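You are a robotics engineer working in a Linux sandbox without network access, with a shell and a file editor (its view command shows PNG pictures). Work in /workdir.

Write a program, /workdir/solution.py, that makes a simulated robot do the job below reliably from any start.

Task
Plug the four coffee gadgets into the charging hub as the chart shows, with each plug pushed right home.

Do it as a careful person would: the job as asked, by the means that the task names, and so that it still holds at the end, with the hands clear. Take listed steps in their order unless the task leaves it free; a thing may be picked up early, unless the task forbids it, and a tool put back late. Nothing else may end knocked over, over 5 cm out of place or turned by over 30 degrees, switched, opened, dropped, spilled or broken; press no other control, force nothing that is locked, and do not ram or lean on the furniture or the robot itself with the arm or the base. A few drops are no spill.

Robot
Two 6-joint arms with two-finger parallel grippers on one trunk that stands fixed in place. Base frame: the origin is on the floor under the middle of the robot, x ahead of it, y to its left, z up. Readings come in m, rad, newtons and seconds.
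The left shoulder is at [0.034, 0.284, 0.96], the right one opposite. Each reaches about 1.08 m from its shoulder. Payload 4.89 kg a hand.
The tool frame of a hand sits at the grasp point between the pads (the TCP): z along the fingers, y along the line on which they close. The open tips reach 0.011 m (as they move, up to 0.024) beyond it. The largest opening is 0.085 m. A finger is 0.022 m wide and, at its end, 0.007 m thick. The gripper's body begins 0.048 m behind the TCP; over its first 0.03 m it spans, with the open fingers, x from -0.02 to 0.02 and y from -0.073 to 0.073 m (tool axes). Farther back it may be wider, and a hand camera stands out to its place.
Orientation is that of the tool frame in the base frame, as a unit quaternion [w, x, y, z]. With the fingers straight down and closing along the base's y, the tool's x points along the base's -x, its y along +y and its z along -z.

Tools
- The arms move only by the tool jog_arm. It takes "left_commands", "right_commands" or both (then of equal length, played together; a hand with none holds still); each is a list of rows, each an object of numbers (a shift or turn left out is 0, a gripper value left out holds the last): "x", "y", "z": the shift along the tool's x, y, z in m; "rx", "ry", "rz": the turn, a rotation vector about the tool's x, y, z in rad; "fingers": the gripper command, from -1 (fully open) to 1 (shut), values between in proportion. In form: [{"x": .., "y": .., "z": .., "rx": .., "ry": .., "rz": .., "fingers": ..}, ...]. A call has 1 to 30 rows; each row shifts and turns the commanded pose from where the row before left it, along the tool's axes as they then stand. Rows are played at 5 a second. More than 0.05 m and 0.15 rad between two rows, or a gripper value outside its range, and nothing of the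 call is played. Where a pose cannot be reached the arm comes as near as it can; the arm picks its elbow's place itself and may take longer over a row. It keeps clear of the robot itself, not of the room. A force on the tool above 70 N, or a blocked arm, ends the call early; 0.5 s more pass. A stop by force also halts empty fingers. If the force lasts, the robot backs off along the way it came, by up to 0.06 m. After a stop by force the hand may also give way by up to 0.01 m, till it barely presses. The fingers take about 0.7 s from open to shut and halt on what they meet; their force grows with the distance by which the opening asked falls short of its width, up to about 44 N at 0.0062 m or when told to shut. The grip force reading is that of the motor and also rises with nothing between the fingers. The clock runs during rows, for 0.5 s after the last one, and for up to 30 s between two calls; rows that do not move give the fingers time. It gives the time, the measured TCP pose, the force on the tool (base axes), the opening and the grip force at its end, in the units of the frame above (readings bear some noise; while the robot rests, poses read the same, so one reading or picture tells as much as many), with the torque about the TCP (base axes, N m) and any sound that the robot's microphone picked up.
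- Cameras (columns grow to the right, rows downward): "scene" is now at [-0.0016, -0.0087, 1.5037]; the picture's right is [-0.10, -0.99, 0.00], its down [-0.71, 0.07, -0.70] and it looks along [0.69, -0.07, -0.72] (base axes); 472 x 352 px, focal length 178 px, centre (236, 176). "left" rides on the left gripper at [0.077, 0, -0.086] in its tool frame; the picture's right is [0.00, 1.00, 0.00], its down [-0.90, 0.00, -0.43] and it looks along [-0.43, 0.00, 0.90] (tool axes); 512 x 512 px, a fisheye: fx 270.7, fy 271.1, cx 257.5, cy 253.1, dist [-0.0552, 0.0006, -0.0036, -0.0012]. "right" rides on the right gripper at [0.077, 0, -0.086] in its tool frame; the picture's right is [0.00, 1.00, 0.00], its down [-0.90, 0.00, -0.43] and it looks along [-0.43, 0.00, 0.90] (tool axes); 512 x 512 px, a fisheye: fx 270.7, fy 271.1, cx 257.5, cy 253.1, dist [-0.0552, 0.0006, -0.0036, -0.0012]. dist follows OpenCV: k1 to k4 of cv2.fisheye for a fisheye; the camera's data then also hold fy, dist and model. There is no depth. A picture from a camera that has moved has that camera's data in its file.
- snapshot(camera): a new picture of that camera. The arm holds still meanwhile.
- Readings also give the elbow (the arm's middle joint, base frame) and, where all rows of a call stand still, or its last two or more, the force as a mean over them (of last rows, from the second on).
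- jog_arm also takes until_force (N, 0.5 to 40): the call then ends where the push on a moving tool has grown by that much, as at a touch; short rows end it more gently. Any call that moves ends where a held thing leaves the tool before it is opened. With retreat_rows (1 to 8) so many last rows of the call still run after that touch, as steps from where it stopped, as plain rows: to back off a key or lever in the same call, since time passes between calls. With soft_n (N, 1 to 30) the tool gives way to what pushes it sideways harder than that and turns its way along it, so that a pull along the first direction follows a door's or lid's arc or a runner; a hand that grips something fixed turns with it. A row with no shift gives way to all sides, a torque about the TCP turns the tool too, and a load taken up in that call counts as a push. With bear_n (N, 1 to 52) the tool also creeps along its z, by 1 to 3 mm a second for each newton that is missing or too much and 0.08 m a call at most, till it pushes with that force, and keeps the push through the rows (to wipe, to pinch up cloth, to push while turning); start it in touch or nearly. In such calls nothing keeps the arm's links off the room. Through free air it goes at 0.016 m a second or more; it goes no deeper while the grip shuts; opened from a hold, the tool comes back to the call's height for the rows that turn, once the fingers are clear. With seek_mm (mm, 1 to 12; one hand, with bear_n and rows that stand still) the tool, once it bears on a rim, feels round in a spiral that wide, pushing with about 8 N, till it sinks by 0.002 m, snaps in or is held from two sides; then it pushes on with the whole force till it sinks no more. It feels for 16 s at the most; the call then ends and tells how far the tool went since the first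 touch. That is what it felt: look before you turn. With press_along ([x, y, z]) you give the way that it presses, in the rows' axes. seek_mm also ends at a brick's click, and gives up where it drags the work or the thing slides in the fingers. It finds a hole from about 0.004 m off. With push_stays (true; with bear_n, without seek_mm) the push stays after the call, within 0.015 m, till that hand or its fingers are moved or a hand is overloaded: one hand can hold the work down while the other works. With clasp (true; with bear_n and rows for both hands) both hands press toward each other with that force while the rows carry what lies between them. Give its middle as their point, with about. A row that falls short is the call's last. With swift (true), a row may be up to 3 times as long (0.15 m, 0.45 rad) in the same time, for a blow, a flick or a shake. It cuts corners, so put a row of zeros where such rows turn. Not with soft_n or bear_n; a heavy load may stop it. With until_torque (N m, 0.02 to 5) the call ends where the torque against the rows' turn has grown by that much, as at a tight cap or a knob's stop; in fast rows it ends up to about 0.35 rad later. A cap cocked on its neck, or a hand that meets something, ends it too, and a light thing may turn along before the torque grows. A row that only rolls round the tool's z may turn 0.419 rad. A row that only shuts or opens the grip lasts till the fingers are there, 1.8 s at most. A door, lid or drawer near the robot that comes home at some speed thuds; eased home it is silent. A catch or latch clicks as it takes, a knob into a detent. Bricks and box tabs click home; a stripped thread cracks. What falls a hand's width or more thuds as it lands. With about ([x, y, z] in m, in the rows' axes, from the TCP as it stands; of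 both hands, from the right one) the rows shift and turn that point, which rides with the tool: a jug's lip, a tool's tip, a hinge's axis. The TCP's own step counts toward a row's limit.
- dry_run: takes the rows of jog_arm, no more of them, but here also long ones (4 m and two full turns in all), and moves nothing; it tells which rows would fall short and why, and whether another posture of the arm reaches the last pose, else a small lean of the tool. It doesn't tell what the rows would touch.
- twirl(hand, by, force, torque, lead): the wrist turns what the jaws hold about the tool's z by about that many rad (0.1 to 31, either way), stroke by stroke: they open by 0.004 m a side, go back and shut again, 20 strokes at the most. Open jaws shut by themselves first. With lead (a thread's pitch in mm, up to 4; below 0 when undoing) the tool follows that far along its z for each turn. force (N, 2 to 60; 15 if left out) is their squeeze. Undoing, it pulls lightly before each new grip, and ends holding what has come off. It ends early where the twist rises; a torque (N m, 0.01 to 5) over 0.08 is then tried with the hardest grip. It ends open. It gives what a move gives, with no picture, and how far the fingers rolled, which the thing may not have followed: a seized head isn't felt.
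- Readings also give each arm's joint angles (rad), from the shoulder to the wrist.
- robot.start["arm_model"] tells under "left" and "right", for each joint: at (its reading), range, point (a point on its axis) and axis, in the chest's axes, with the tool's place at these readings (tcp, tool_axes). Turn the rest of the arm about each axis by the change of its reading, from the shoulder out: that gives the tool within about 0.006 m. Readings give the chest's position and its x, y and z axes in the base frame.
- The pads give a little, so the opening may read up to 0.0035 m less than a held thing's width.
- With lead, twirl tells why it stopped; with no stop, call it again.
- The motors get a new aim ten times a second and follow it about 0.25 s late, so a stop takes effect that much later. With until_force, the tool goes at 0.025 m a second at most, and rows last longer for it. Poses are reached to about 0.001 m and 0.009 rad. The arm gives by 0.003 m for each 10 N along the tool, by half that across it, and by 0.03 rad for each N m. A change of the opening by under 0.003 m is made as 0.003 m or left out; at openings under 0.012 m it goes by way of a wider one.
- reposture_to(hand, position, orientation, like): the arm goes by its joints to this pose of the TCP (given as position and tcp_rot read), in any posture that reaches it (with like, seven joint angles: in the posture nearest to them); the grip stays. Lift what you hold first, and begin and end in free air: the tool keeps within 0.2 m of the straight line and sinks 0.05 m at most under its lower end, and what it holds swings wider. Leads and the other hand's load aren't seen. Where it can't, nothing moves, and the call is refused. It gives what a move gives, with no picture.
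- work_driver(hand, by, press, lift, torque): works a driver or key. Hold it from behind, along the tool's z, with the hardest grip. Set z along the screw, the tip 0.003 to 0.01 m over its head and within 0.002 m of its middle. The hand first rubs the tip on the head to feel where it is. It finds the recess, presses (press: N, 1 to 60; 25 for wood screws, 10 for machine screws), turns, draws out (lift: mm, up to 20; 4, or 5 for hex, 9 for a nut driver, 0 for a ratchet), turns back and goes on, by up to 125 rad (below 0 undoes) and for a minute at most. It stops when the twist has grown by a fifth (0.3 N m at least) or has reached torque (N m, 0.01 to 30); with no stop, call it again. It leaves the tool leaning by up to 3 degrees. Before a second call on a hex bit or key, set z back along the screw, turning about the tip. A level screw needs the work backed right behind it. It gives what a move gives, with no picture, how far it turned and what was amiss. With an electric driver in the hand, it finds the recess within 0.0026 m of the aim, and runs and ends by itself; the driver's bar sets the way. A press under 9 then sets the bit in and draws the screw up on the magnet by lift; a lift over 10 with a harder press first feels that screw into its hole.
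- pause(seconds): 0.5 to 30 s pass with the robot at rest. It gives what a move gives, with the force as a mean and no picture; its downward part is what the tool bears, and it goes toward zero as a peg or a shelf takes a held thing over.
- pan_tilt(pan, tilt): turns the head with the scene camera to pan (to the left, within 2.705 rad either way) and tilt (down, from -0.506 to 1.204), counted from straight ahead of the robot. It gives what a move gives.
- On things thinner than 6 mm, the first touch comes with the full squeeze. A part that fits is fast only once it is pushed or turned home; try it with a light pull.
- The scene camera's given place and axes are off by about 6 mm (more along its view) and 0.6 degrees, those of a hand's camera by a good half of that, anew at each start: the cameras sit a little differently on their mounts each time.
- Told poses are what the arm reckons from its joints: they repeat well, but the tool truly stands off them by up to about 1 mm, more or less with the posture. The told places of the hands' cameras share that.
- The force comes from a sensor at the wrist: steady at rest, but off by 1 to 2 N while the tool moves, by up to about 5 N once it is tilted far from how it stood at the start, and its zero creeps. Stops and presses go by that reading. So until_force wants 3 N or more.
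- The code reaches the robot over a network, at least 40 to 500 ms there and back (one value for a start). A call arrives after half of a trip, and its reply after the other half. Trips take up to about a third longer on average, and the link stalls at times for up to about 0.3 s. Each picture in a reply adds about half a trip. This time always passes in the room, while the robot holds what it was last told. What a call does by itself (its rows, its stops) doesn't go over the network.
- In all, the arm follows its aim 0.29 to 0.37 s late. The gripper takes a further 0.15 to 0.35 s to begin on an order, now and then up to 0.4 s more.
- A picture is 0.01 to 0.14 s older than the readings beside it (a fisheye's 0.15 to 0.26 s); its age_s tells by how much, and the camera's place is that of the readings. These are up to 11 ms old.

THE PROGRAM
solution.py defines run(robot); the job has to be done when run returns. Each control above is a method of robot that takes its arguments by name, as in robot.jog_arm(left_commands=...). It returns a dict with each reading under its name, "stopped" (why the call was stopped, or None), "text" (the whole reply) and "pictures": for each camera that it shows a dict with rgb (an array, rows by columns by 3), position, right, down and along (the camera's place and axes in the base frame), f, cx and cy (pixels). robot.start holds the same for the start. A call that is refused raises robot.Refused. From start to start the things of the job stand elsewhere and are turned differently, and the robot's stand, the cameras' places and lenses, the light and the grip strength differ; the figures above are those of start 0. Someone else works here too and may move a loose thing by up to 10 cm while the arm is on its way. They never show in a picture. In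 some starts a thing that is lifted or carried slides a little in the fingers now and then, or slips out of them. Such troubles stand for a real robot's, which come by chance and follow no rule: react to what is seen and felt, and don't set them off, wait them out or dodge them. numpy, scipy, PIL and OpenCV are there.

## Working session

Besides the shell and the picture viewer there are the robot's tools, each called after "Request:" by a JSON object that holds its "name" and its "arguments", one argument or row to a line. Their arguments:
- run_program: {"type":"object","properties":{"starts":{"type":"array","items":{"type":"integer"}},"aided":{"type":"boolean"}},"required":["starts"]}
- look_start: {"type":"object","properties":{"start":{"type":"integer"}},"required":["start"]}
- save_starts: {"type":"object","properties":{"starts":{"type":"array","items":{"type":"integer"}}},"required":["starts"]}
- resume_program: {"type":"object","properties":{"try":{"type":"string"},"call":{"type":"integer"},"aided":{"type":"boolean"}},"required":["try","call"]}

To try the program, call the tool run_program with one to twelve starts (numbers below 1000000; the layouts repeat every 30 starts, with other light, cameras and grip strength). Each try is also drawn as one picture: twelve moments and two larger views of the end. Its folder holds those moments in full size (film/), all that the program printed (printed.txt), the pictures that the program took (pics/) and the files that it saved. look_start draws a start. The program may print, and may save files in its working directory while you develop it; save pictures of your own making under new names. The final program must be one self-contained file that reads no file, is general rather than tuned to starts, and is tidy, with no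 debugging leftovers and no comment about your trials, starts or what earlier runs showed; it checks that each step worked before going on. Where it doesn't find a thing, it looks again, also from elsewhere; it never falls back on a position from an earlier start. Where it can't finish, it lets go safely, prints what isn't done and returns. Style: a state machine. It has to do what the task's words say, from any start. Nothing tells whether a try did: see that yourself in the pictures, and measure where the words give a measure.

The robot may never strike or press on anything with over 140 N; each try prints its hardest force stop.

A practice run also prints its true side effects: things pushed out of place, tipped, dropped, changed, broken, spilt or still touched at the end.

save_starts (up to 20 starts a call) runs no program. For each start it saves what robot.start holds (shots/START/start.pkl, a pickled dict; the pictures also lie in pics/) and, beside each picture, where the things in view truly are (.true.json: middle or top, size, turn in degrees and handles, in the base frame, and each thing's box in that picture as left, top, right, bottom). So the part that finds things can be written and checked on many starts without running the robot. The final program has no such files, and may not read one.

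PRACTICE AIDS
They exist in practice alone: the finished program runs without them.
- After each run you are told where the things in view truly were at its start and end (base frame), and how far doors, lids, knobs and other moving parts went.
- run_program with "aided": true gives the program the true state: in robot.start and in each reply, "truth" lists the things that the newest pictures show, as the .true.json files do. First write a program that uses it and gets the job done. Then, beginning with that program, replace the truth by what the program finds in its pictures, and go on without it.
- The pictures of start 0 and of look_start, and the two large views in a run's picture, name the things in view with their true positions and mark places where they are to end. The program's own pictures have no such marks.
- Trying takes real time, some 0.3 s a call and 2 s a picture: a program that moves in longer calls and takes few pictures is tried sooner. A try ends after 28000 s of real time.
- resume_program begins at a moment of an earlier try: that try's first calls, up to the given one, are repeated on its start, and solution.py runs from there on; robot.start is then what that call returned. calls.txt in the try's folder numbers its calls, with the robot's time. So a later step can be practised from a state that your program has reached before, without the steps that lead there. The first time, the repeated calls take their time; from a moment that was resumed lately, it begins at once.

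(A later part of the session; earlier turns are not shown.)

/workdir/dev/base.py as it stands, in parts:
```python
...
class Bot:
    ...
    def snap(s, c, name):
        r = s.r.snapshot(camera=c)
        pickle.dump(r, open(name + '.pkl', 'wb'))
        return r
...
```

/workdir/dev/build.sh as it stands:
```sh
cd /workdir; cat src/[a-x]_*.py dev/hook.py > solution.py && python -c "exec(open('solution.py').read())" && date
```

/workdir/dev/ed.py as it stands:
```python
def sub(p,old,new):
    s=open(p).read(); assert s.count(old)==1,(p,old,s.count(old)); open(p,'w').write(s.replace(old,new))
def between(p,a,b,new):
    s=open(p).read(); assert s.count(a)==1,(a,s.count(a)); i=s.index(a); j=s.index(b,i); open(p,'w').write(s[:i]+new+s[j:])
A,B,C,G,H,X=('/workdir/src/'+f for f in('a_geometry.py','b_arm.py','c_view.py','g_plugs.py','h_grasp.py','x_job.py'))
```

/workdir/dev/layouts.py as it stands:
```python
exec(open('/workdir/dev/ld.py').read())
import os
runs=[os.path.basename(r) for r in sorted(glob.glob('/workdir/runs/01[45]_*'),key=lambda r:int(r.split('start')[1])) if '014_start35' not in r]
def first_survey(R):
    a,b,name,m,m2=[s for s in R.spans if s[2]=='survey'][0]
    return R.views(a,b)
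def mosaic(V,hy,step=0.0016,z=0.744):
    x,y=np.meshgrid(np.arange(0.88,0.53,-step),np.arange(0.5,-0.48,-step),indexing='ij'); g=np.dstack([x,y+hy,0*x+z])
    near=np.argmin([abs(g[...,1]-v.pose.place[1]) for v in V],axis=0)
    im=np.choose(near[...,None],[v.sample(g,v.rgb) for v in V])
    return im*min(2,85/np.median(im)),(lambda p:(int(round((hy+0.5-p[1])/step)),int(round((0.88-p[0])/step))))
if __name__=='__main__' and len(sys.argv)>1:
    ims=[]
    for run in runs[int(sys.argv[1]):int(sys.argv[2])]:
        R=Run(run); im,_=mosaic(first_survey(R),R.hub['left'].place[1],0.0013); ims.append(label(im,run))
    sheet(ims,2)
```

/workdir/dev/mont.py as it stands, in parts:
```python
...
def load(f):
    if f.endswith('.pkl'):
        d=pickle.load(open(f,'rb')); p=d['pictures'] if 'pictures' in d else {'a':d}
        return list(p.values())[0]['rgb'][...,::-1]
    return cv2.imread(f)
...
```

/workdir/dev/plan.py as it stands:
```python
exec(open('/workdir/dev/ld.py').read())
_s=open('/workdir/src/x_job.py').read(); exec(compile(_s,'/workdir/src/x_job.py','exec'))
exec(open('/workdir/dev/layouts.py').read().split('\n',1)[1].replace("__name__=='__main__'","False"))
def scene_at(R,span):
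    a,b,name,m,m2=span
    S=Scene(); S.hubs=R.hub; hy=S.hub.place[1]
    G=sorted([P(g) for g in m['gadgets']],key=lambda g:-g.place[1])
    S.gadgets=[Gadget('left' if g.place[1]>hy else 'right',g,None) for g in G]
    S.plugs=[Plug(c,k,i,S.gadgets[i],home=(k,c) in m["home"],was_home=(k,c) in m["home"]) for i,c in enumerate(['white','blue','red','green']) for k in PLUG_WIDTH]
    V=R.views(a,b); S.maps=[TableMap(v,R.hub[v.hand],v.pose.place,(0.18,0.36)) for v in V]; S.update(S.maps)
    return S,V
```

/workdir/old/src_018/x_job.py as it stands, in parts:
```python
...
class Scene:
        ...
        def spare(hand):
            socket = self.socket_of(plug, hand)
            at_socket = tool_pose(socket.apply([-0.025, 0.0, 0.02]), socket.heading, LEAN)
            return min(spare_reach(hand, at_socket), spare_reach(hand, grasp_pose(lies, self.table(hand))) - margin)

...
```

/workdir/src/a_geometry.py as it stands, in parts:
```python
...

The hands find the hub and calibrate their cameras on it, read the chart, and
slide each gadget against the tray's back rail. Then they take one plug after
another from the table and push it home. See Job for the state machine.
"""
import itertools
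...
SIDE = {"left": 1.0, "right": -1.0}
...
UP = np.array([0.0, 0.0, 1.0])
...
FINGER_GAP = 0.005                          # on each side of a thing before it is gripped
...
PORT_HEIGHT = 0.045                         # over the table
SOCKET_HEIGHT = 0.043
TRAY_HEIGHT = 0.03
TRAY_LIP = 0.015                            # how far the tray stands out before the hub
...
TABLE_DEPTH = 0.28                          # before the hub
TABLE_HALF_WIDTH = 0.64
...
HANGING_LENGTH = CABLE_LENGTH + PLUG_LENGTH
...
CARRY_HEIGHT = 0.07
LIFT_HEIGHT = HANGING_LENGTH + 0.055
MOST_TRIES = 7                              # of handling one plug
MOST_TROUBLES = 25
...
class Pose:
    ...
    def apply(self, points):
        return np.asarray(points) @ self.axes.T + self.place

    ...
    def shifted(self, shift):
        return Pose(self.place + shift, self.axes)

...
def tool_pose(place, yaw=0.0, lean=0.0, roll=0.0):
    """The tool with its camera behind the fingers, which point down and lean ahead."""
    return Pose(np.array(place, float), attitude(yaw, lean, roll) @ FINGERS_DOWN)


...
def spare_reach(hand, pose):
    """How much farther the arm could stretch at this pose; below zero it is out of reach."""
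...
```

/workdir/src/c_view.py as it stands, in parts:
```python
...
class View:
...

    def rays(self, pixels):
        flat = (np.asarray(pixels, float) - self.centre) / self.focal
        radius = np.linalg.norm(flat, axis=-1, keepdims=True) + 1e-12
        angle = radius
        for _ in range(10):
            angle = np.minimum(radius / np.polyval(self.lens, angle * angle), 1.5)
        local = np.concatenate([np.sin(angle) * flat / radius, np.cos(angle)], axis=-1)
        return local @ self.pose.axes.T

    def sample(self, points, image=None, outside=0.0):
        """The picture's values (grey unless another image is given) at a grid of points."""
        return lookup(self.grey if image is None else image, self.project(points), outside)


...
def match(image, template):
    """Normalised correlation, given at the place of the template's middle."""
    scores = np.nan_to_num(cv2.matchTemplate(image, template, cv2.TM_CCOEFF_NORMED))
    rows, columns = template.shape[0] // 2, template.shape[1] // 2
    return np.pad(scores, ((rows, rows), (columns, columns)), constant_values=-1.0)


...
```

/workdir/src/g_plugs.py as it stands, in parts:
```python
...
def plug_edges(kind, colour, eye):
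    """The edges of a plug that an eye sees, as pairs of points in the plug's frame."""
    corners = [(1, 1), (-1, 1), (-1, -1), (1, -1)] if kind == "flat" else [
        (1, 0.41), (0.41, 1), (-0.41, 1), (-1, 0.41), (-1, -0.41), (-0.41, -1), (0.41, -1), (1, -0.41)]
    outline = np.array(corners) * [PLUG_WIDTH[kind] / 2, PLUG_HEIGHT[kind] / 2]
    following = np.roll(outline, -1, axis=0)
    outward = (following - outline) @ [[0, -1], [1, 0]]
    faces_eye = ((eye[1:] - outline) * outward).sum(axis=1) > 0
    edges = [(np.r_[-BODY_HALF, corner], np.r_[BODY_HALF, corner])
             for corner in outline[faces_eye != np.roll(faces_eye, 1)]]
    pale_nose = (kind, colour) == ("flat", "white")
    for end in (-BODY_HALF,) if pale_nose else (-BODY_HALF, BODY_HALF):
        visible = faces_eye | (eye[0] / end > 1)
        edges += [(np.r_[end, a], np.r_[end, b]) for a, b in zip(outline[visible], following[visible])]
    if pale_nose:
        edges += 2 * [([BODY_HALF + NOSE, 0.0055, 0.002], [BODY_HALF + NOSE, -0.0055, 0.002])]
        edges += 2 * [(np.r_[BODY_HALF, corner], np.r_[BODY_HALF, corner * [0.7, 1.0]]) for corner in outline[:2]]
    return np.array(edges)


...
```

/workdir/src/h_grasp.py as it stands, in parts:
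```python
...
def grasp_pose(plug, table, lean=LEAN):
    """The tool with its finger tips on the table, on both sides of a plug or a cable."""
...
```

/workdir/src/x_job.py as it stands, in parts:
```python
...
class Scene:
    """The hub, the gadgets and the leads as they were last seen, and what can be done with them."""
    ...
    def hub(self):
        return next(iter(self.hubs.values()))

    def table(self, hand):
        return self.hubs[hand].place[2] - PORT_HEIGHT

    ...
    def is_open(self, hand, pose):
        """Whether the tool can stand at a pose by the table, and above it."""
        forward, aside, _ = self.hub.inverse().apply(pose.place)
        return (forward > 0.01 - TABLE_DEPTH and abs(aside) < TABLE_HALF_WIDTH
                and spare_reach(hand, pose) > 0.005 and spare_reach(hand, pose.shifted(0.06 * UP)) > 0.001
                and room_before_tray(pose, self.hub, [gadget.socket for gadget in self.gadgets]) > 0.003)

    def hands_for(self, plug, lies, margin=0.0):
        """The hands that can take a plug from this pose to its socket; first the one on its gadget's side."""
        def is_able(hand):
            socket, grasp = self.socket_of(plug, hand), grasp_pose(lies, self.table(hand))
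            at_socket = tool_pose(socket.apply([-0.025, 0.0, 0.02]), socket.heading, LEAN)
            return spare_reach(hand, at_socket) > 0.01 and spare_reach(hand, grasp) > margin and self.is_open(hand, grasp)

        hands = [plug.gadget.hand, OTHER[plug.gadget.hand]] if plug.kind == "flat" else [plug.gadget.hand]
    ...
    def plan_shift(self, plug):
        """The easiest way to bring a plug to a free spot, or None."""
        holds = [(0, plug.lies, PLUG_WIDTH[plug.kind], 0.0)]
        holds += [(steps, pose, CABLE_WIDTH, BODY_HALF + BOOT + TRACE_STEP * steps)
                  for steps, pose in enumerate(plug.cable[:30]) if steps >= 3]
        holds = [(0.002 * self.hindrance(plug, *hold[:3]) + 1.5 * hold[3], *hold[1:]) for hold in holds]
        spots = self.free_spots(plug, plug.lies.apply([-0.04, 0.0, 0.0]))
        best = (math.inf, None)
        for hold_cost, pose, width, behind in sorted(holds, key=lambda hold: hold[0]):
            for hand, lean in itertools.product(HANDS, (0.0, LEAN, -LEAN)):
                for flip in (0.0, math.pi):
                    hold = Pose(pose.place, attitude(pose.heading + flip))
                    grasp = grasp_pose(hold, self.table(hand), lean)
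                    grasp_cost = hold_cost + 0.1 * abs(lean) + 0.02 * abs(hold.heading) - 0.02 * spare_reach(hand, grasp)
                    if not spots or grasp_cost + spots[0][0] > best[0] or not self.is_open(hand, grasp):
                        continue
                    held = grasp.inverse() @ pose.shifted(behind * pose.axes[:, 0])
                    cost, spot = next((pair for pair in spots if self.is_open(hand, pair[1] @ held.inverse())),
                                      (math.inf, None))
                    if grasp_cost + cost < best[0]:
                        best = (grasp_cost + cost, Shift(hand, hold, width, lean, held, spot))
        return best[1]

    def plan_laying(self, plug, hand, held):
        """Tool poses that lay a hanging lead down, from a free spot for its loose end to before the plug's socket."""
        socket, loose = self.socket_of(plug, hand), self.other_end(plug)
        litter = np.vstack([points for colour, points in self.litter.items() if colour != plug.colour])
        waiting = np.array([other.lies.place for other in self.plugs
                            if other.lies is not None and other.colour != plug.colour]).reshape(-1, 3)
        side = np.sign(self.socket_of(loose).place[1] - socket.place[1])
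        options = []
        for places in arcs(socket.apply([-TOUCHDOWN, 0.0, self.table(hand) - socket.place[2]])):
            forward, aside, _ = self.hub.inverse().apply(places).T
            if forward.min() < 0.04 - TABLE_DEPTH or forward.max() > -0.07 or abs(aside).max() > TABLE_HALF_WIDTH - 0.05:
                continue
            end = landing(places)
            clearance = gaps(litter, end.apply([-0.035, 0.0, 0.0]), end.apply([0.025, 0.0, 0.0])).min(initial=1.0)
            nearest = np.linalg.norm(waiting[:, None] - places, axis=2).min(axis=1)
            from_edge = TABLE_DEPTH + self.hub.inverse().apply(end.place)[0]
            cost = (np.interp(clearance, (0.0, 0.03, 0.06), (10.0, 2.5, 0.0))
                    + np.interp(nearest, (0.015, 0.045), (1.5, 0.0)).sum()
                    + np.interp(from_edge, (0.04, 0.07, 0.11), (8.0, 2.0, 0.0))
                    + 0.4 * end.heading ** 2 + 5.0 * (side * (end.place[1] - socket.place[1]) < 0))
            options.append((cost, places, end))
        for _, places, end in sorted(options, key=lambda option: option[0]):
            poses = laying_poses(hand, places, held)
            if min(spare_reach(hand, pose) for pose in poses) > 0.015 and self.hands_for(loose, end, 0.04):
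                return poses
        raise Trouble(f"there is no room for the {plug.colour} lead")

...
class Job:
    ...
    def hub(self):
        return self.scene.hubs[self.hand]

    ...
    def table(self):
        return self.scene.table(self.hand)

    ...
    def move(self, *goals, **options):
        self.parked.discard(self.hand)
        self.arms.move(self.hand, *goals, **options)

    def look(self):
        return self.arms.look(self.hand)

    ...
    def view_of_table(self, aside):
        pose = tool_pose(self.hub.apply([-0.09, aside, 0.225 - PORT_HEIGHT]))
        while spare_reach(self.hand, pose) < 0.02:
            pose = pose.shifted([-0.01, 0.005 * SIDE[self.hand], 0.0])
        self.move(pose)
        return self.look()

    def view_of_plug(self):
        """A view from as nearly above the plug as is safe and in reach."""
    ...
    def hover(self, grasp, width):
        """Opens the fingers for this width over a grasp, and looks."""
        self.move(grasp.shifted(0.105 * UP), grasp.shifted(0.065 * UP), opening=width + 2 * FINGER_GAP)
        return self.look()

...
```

View /workdir/tmp/m.png

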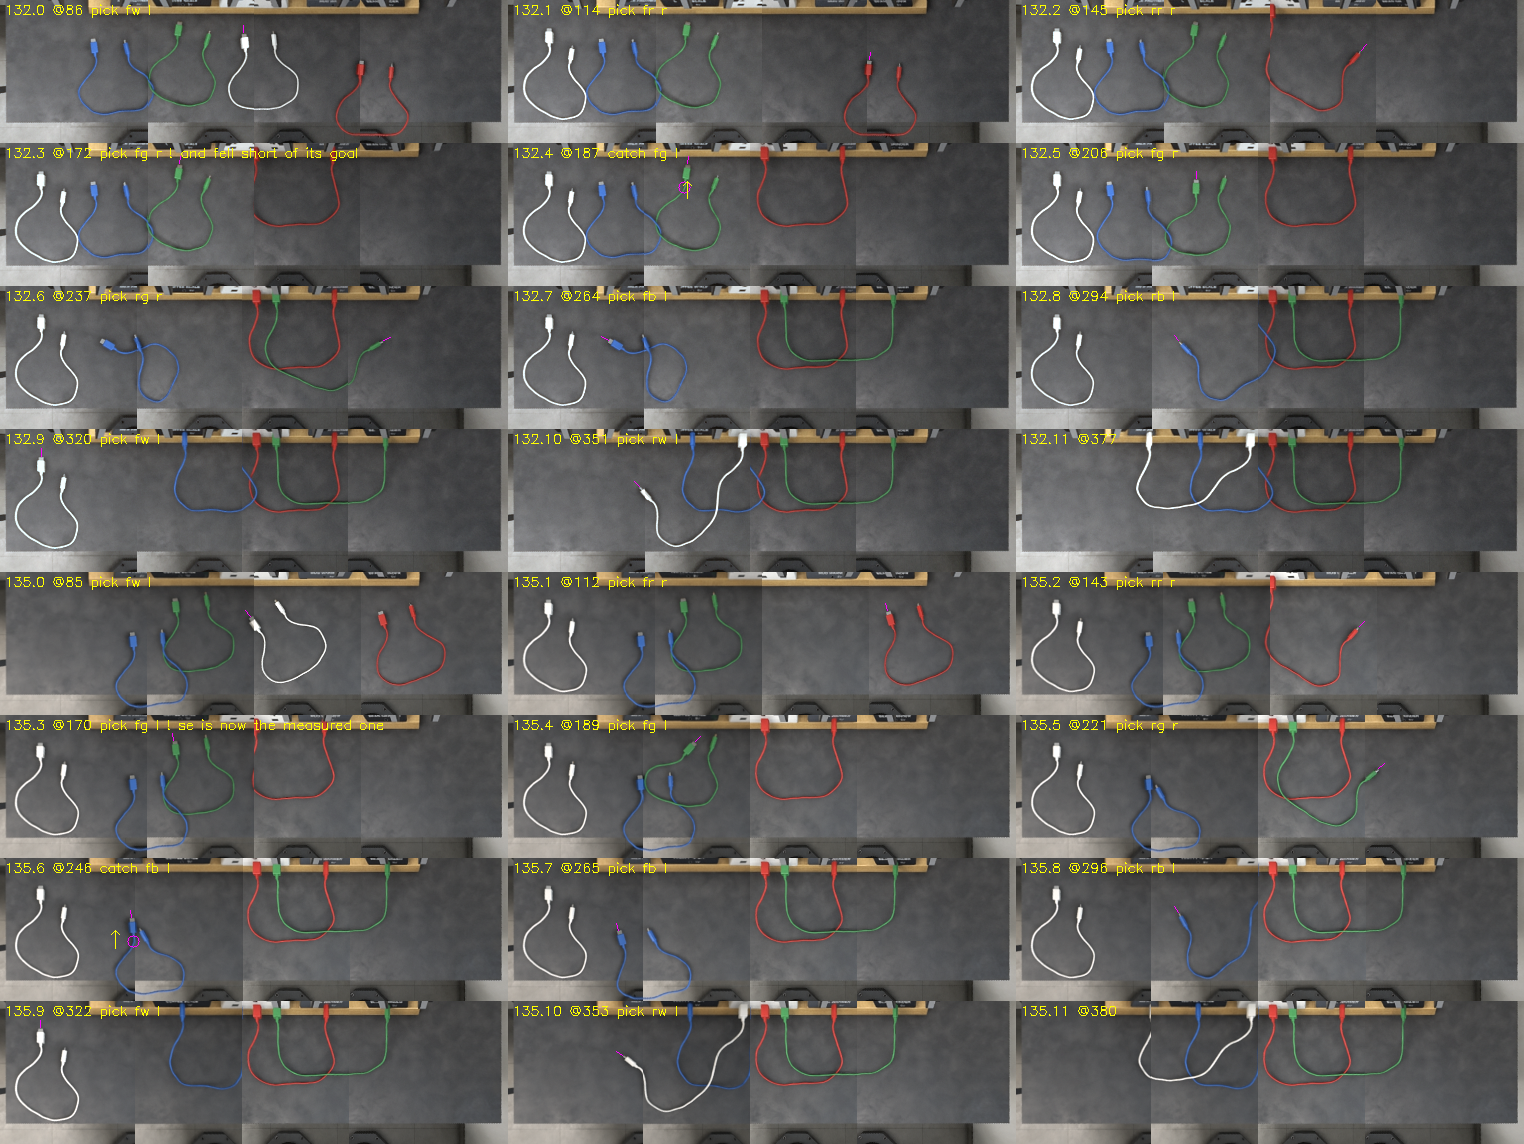

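```bash
cd /workdir && cat dev/ld.py | head -50; python - <<'E'
exec(open('/workdir/dev/ld.py').read())
import pickle
st,log=pickle.load(open('runs/021_start132/log.pkl','rb'))
for i in range(180,187):
    n,kw,r=log[i]
    print(i+1,n,{k:(len(v) if isinstance(v,list) else v) for k,v in kw.items()},r.get('right_position'),r.get('right_tcp_rot'),r.get('stopped'),r.get('right_joint angles'),[k for k in r if k not in st])
E
```

```text
import sys,pickle,time,glob
for _f in sorted(glob.glob('/workdir/src/[a-w]_*.py')): exec(compile(open(_f).read(),_f,'exec'))
np.set_printoptions(suppress=True,precision=2,linewidth=170)
def lv(f,c=np.zeros(6)): return View(list(pickle.load(open(f,'rb'))['pictures'].values())[0],c)
def shots(run):
    st,log=pickle.load(open(f'/workdir/runs/{run}/log.pkl','rb'))
    return [(i+1,kw['camera'],r) for i,(n,kw,r) in enumerate(log) if n=='snapshot']
def truth(r):
    T=r.get('truth') or []
    return {t['name']:t for t in (T['things'] if isinstance(T,dict) else T)}
def save(im,f='/workdir/tmp/m.png'): cv2.imwrite(f,np.clip(im,0,255).astype(np.uint8)[...,::-1] if im.ndim==3 else np.clip(im,0,255).astype(np.uint8))
class Run:
    def __init__(s,run):
        s.start,s.log=pickle.load(open(f'/workdir/runs/{run}/log.pkl','rb')); s.cal,s.marks=pickle.load(open(f'/workdir/runs/{run}/cal.pkl','rb'))
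        s.hub={h:Pose(c[1],attitude(c[2])) for h,c in s.cal.items()}
        s.spans=[(m[0],(s.marks[i+1][0] if i+1<len(s.marks) else len(s.log)),m[1],m[2],(s.marks[i+1][2] if i+1<len(s.marks) else m[2])) for i,m in enumerate(s.marks)]
    def view(s,i):
        h=s.log[i][1]['camera']; v=View(s.log[i][2]['pictures'][h],s.cal[h][0] if h in s.cal else np.zeros(6)); v.hand=h; v.i=i; v.truth=truth(s.log[i][2]); return v
    def views(s,a,b): return [s.view(i) for i in range(a,b) if s.log[i][0]=='snapshot']
    def tool(s,i,h):
        while s.log[i][0]=='snapshot': i-=1
        r=s.log[i][2]; w,x,y,z=r[h+'_tcp_rot']; return Pose(np.array(r[h+'_position']),Rotation.from_quat([x,y,z,w]).as_matrix())
def P(t): return None if t is None else Pose(*t)
def label(im,t):
    im=np.ascontiguousarray(im,np.float32); cv2.putText(im,str(t),(4,14),0,.45,(255,255,0),1); return im
def sheet(ims,cols):
    ims=list(ims)
    while len(ims)%cols: ims.append(0*ims[0])
    save(np.vstack([np.hstack(ims[i:i+cols]) for i in range(0,len(ims),cols)]))
181 snapshot {'camera': 'left'} None None None None ['taken']
182 jog_arm {'left_commands': 8} [0.5511, -0.4199, 1.0207] [0.149, 0.0, 0.989, -0.002] None [-0.323, -0.134, 0.0, 2.119, 2.271, 1.482, -0.309] ['left_mean force', 'right_mean force', "left joints allow a turn about the tool's z of"]
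183 jog_arm {'right_commands': 20} [0.8093, 0.197, 0.8671] [0.172, 0.053, 0.984, -0.01] None [0.607, 1.391, 0.0, 0.098, 1.752, 1.796, 0.682] ['left_mean force', 'right_mean force', "right joints allow a turn about the tool's z of"]
184 snapshot {'camera': 'right'} None None None None ['taken']
185 jog_arm {'right_commands': 4} [0.8092, 0.1968, 0.8694] [0.176, 0.075, 0.981, -0.01] None [0.609, 1.391, 0.0, 0.094, 1.752, 1.806, 0.73] ['right hand out of reach, approached as far as the arm can', "right joints allow a turn about the tool's z of"]
186 jog_arm {'right_commands': 1} [0.8091, 0.1968, 0.8694] [0.176, 0.075, 0.981, -0.01] None [0.609, 1.391, 0.0, 0.094, 1.752, 1.806, 0.73] ['left_mean force', 'right_mean force', "right joints allow a turn about the tool's z of"]
187 jog_arm {'right_commands': 9} [0.7483, 0.1986, 0.9771] [0.176, 0.075, 0.981, -0.01] None [0.651, 1.079, 0.0, 0.449, 1.784, 1.817, 0.771] ['left_mean force', 'right_mean force', "right joints allow a turn about the tool's z of"]
```

```bash
cd /workdir && cp -r src old/src_021 && python - <<'E'
exec(open('dev/ed.py').read())
s=open(A).read()
s+='''

def in_reach(hand, pose, margin):
    """The pose, brought as much nearer to the arm as it takes to have this reach to spare."""
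    nearer = (pose.shifted(steps * np.array([-0.01, 0.005 * SIDE[hand], 0.0])) for steps in range(30))
    return next((each for each in nearer if spare_reach(hand, each) > margin), pose)
'''
open(A,'w').write(s)
sub(X,"""        pose = tool_pose(self.hub.apply([-0.09, aside, 0.225 - PORT_HEIGHT]))
        while spare_reach(self.hand, pose) < 0.02:
            pose = pose.shifted([-0.01, 0.005 * SIDE[self.hand], 0.0])
        self.move(pose)
""","""        self.move(in_reach(self.hand, tool_pose(self.hub.apply([-0.09, aside, 0.225 - PORT_HEIGHT])), 0.02))
""")
sub(X,"""                break
        self.move(pose)
        return self.look()
""","""                break
        self.move(in_reach(self.hand, pose, 0.005))
        return self.look()
""")
sub(X,"""        self.move(grasp.shifted(0.105 * UP), grasp.shifted(0.065 * UP), opening=width + 2 * FINGER_GAP)
""","""        high = in_reach(self.hand, grasp.shifted(0.105 * UP), 0.005)
        self.move(high, grasp.shifted(0.065 * UP), opening=width + 2 * FINGER_GAP)
""")
E
cat > tmp/reach.py <<'E'
exec(open('/workdir/dev/plan.py').read())
for lay in range(30):
    S=Scene(); S.hubs,S.gadgets,S.plugs,S.litter,im=pickle.load(open(f'/workdir/tmp/lay{lay}.pkl','rb'))
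    for p in S.plugs:
        if p.kind=='flat' and p.lies is not None:
            h=p.gadget.hand; g=grasp_pose(p.lies,S.table(h)); r=[spare_reach(h,g.shifted(z*UP)) for z in (0,0.06,0.065,0.105)]
            if min(r)<0.012: print(lay,p.colour,h,np.round(np.array(r)*1000,1),S.hands_for(p,p.lies))
E
python tmp/reach.py; awk 'length>120 {print FILENAME": "FNR": "length}' src/*.py; python -m pyflakes --version; python -m pycodestyle --version
```

```text
0 green right [9.8 6.6 6.1 1.3] ['right', 'left']
3 green right [ -7.5 -10.7 -11.2 -16. ] ['left']
5 green right [-49.6 -52.1 -52.5 -56.8] ['left']
6 green right [-17.4 -20.1 -20.5 -25. ] ['left']
9 green right [13.8 10.4  9.9  5. ] ['right', 'left']
12 green right [ 7.1  4.3  3.9 -0.6] ['right', 'left']
15 green right [ -9.6 -12.1 -12.5 -16.8] ['left']
23 green right [-20.9 -23.9 -24.3 -28.9] ['left']
src/x_job.py: 138: 122
src/x_job.py: 182: 121
src/x_job.py: 202: 121
python3.13: No module named pyflakes
python3.13: No module named pycodestyle
```

```bash
cd /workdir && python - <<'E'
exec(open('dev/ed.py').read())
sub(A,'''The hands find the hub and calibrate their cameras on it, read the chart, and
slide each gadget against the tray's back rail. Then they take one plug after
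another from the table and push it home. See Job for the state machine.
''','''The hands find the hub and calibrate their cameras on it, slide each gadget
against the tray's back rail, and read the chart. Then they put in one lead
after another: they lift it clear of the rest by its flat plug, lay it out
toward its gadget, and push both plugs in till they snap. A lead that the others
would bury is first set aside. The table is looked over anew after every step.
See Job for the state machine.
''')
sub(A,'''LIFT_HEIGHT = HANGING_LENGTH + 0.055
''','''HOVER_HEIGHT = 0.065                        # over a grasp, for the last look at it
LIFT_HEIGHT = HANGING_LENGTH + 0.055
''')
sub(X,"""                and spare_reach(hand, pose) > 0.005 and spare_reach(hand, pose.shifted(0.06 * UP)) > 0.001
""","""                and min(spare_reach(hand, pose), spare_reach(hand, pose.shifted(CARRY_HEIGHT * UP))) > 0.003
""")
sub(X,"self.move(high, grasp.shifted(0.065 * UP), opening","self.move(high, grasp.shifted(HOVER_HEIGHT * UP), opening")
sub(X,"grasp.shifted(0.105 * UP)","grasp.shifted((HOVER_HEIGHT + 0.04) * UP)")
sub(X,"""            return spare_reach(hand, at_socket) > 0.01 and spare_reach(hand, grasp) > margin and self.is_open(hand, grasp)
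""","""            return (spare_reach(hand, at_socket) > 0.01 and spare_reach(hand, grasp) > margin
                    and self.is_open(hand, grasp))
""")
sub(X,"""                    grasp_cost = hold_cost + 0.1 * abs(lean) + 0.02 * abs(hold.heading) - 0.02 * spare_reach(hand, grasp)
""","""                    grasp_cost = hold_cost + 0.1 * abs(lean) + 0.02 * (abs(hold.heading) - spare_reach(hand, grasp))
""")
sub(X,"""            if forward.min() < 0.04 - TABLE_DEPTH or forward.max() > -0.07 or abs(aside).max() > TABLE_HALF_WIDTH - 0.05:
                continue
""","""            on_table = forward.min() >= 0.04 - TABLE_DEPTH and abs(aside).max() <= TABLE_HALF_WIDTH - 0.05
            if not on_table or forward.max() > -0.07:
                continue
""")
sub(G,'''    """The edges of a plug that an eye sees, as pairs of points in the plug's frame."""
''','''    """The edges of a plug that an eye sees, as pairs of points in the plug's frame.

    A white flat plug's nose is as pale as its body, so the tip and the shoulders stand in
    for the body's front edge; being short, they are counted twice.
    """
''')
s=open('src/e_gadgets.py').read().rstrip('\n')+'\n'; open('src/e_gadgets.py','w').write(s)
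s=open('src/c_view.py').read(); open('src/c_view.py','w').write('\n'+s if not s.startswith('\n\n') else s)
E
cat > dev/lint.py <<'E'
import ast,re,sys,collections
s=open(sys.argv[1]).read(); T=ast.parse(s)
words=collections.Counter()
for n in ast.walk(T):
    if isinstance(n,ast.Name) and isinstance(n.ctx,ast.Load): words[n.id]+=1
    if isinstance(n,ast.Attribute) and isinstance(n.ctx,ast.Load): words[n.attr]+=1
    if isinstance(n,ast.AugAssign) and isinstance(n.target,ast.Attribute): pass
for n in ast.walk(T):
    if isinstance(n,(ast.FunctionDef,ast.ClassDef)) and not words[n.name] and not n.name.startswith('__'): print('unused def',n.name)
    if isinstance(n,ast.Name) and isinstance(n.ctx,ast.Store) and not words[n.id] and n.id!='_': print('unused name',n.id,n.lineno)
    if isinstance(n,ast.Attribute) and isinstance(n.ctx,ast.Store) and not words[n.attr]: print('unused attr',n.attr,n.lineno)
    if isinstance(n,(ast.Import,ast.ImportFrom)):
        for a in n.names:
            if not words[a.asname or a.name]: print('unused import',a.name)
    if isinstance(n,ast.FunctionDef):
        loads={m.id for m in ast.walk(n) if isinstance(m,ast.Name) and isinstance(m.ctx,ast.Load)}
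        for a in n.args.args:
            if a.arg not in loads and a.arg!='self': print('unused arg',n.name,a.arg)
        for m in ast.walk(n):
            if isinstance(m,ast.Name) and isinstance(m.ctx,ast.Store) and m.id not in loads and m.id!='_': print('unused local',n.name,m.id)
L=s.split('\n')
for i,l in enumerate(L):
    if len(l)>120: print('long',i+1,len(l))
    if l!=l.rstrip(): print('trailing',i+1)
    if re.match(r'(def |class |@dataclass|# -----)',l) and i>2:
        k=0
        while L[i-1-k]=='': k+=1
        prev=L[i-1-k]
        want=0 if prev.startswith('@') else 1 if prev.startswith('# -----') else 2
        if k!=want: print('blank',i+1,k,l)
print(len(L),'lines')
E
cat src/[a-y]_*.py > tmp/final.py; python dev/lint.py tmp/final.py; python tmp/reach.py
```

```text
unused def run
unused name SOCKET_HEIGHT 46
unused def rays
blank 189 3 def in_reach(hand, pose, margin):
blank 194 1 # ---------------------------------------------------------------- the arms
1532 lines
0 green right [9.8 6.6 6.1 1.3] ['right', 'left']
3 green right [ -7.5 -10.7 -11.2 -16. ] ['left']
5 green right [-49.6 -52.1 -52.5 -56.8] ['left']
6 green right [-17.4 -20.1 -20.5 -25. ] ['left']
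9 green right [13.8 10.4  9.9  5. ] ['right', 'left']
12 green right [ 7.1  4.3  3.9 -0.6] ['right', 'left']
15 green right [ -9.6 -12.1 -12.5 -16.8] ['left']
23 green right [-20.9 -23.9 -24.3 -28.9] ['left']
```

```bash
cd /workdir && python - <<'E'
exec(open('dev/ed.py').read())
sub(A,"SOCKET_HEIGHT = 0.043\n","")
sub(A,"\n\n\n\ndef in_reach","\n\n\ndef in_reach")
between(C,"    def rays(self","    def sample(","")
s=open(B).read(); open(B,'w').write('\n'+s)
E
cat src/[a-y]_*.py > tmp/final.py; python dev/lint.py tmp/final.py; bash dev/build.sh
```

```text
unused def run
1522 lines
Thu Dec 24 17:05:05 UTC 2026
```

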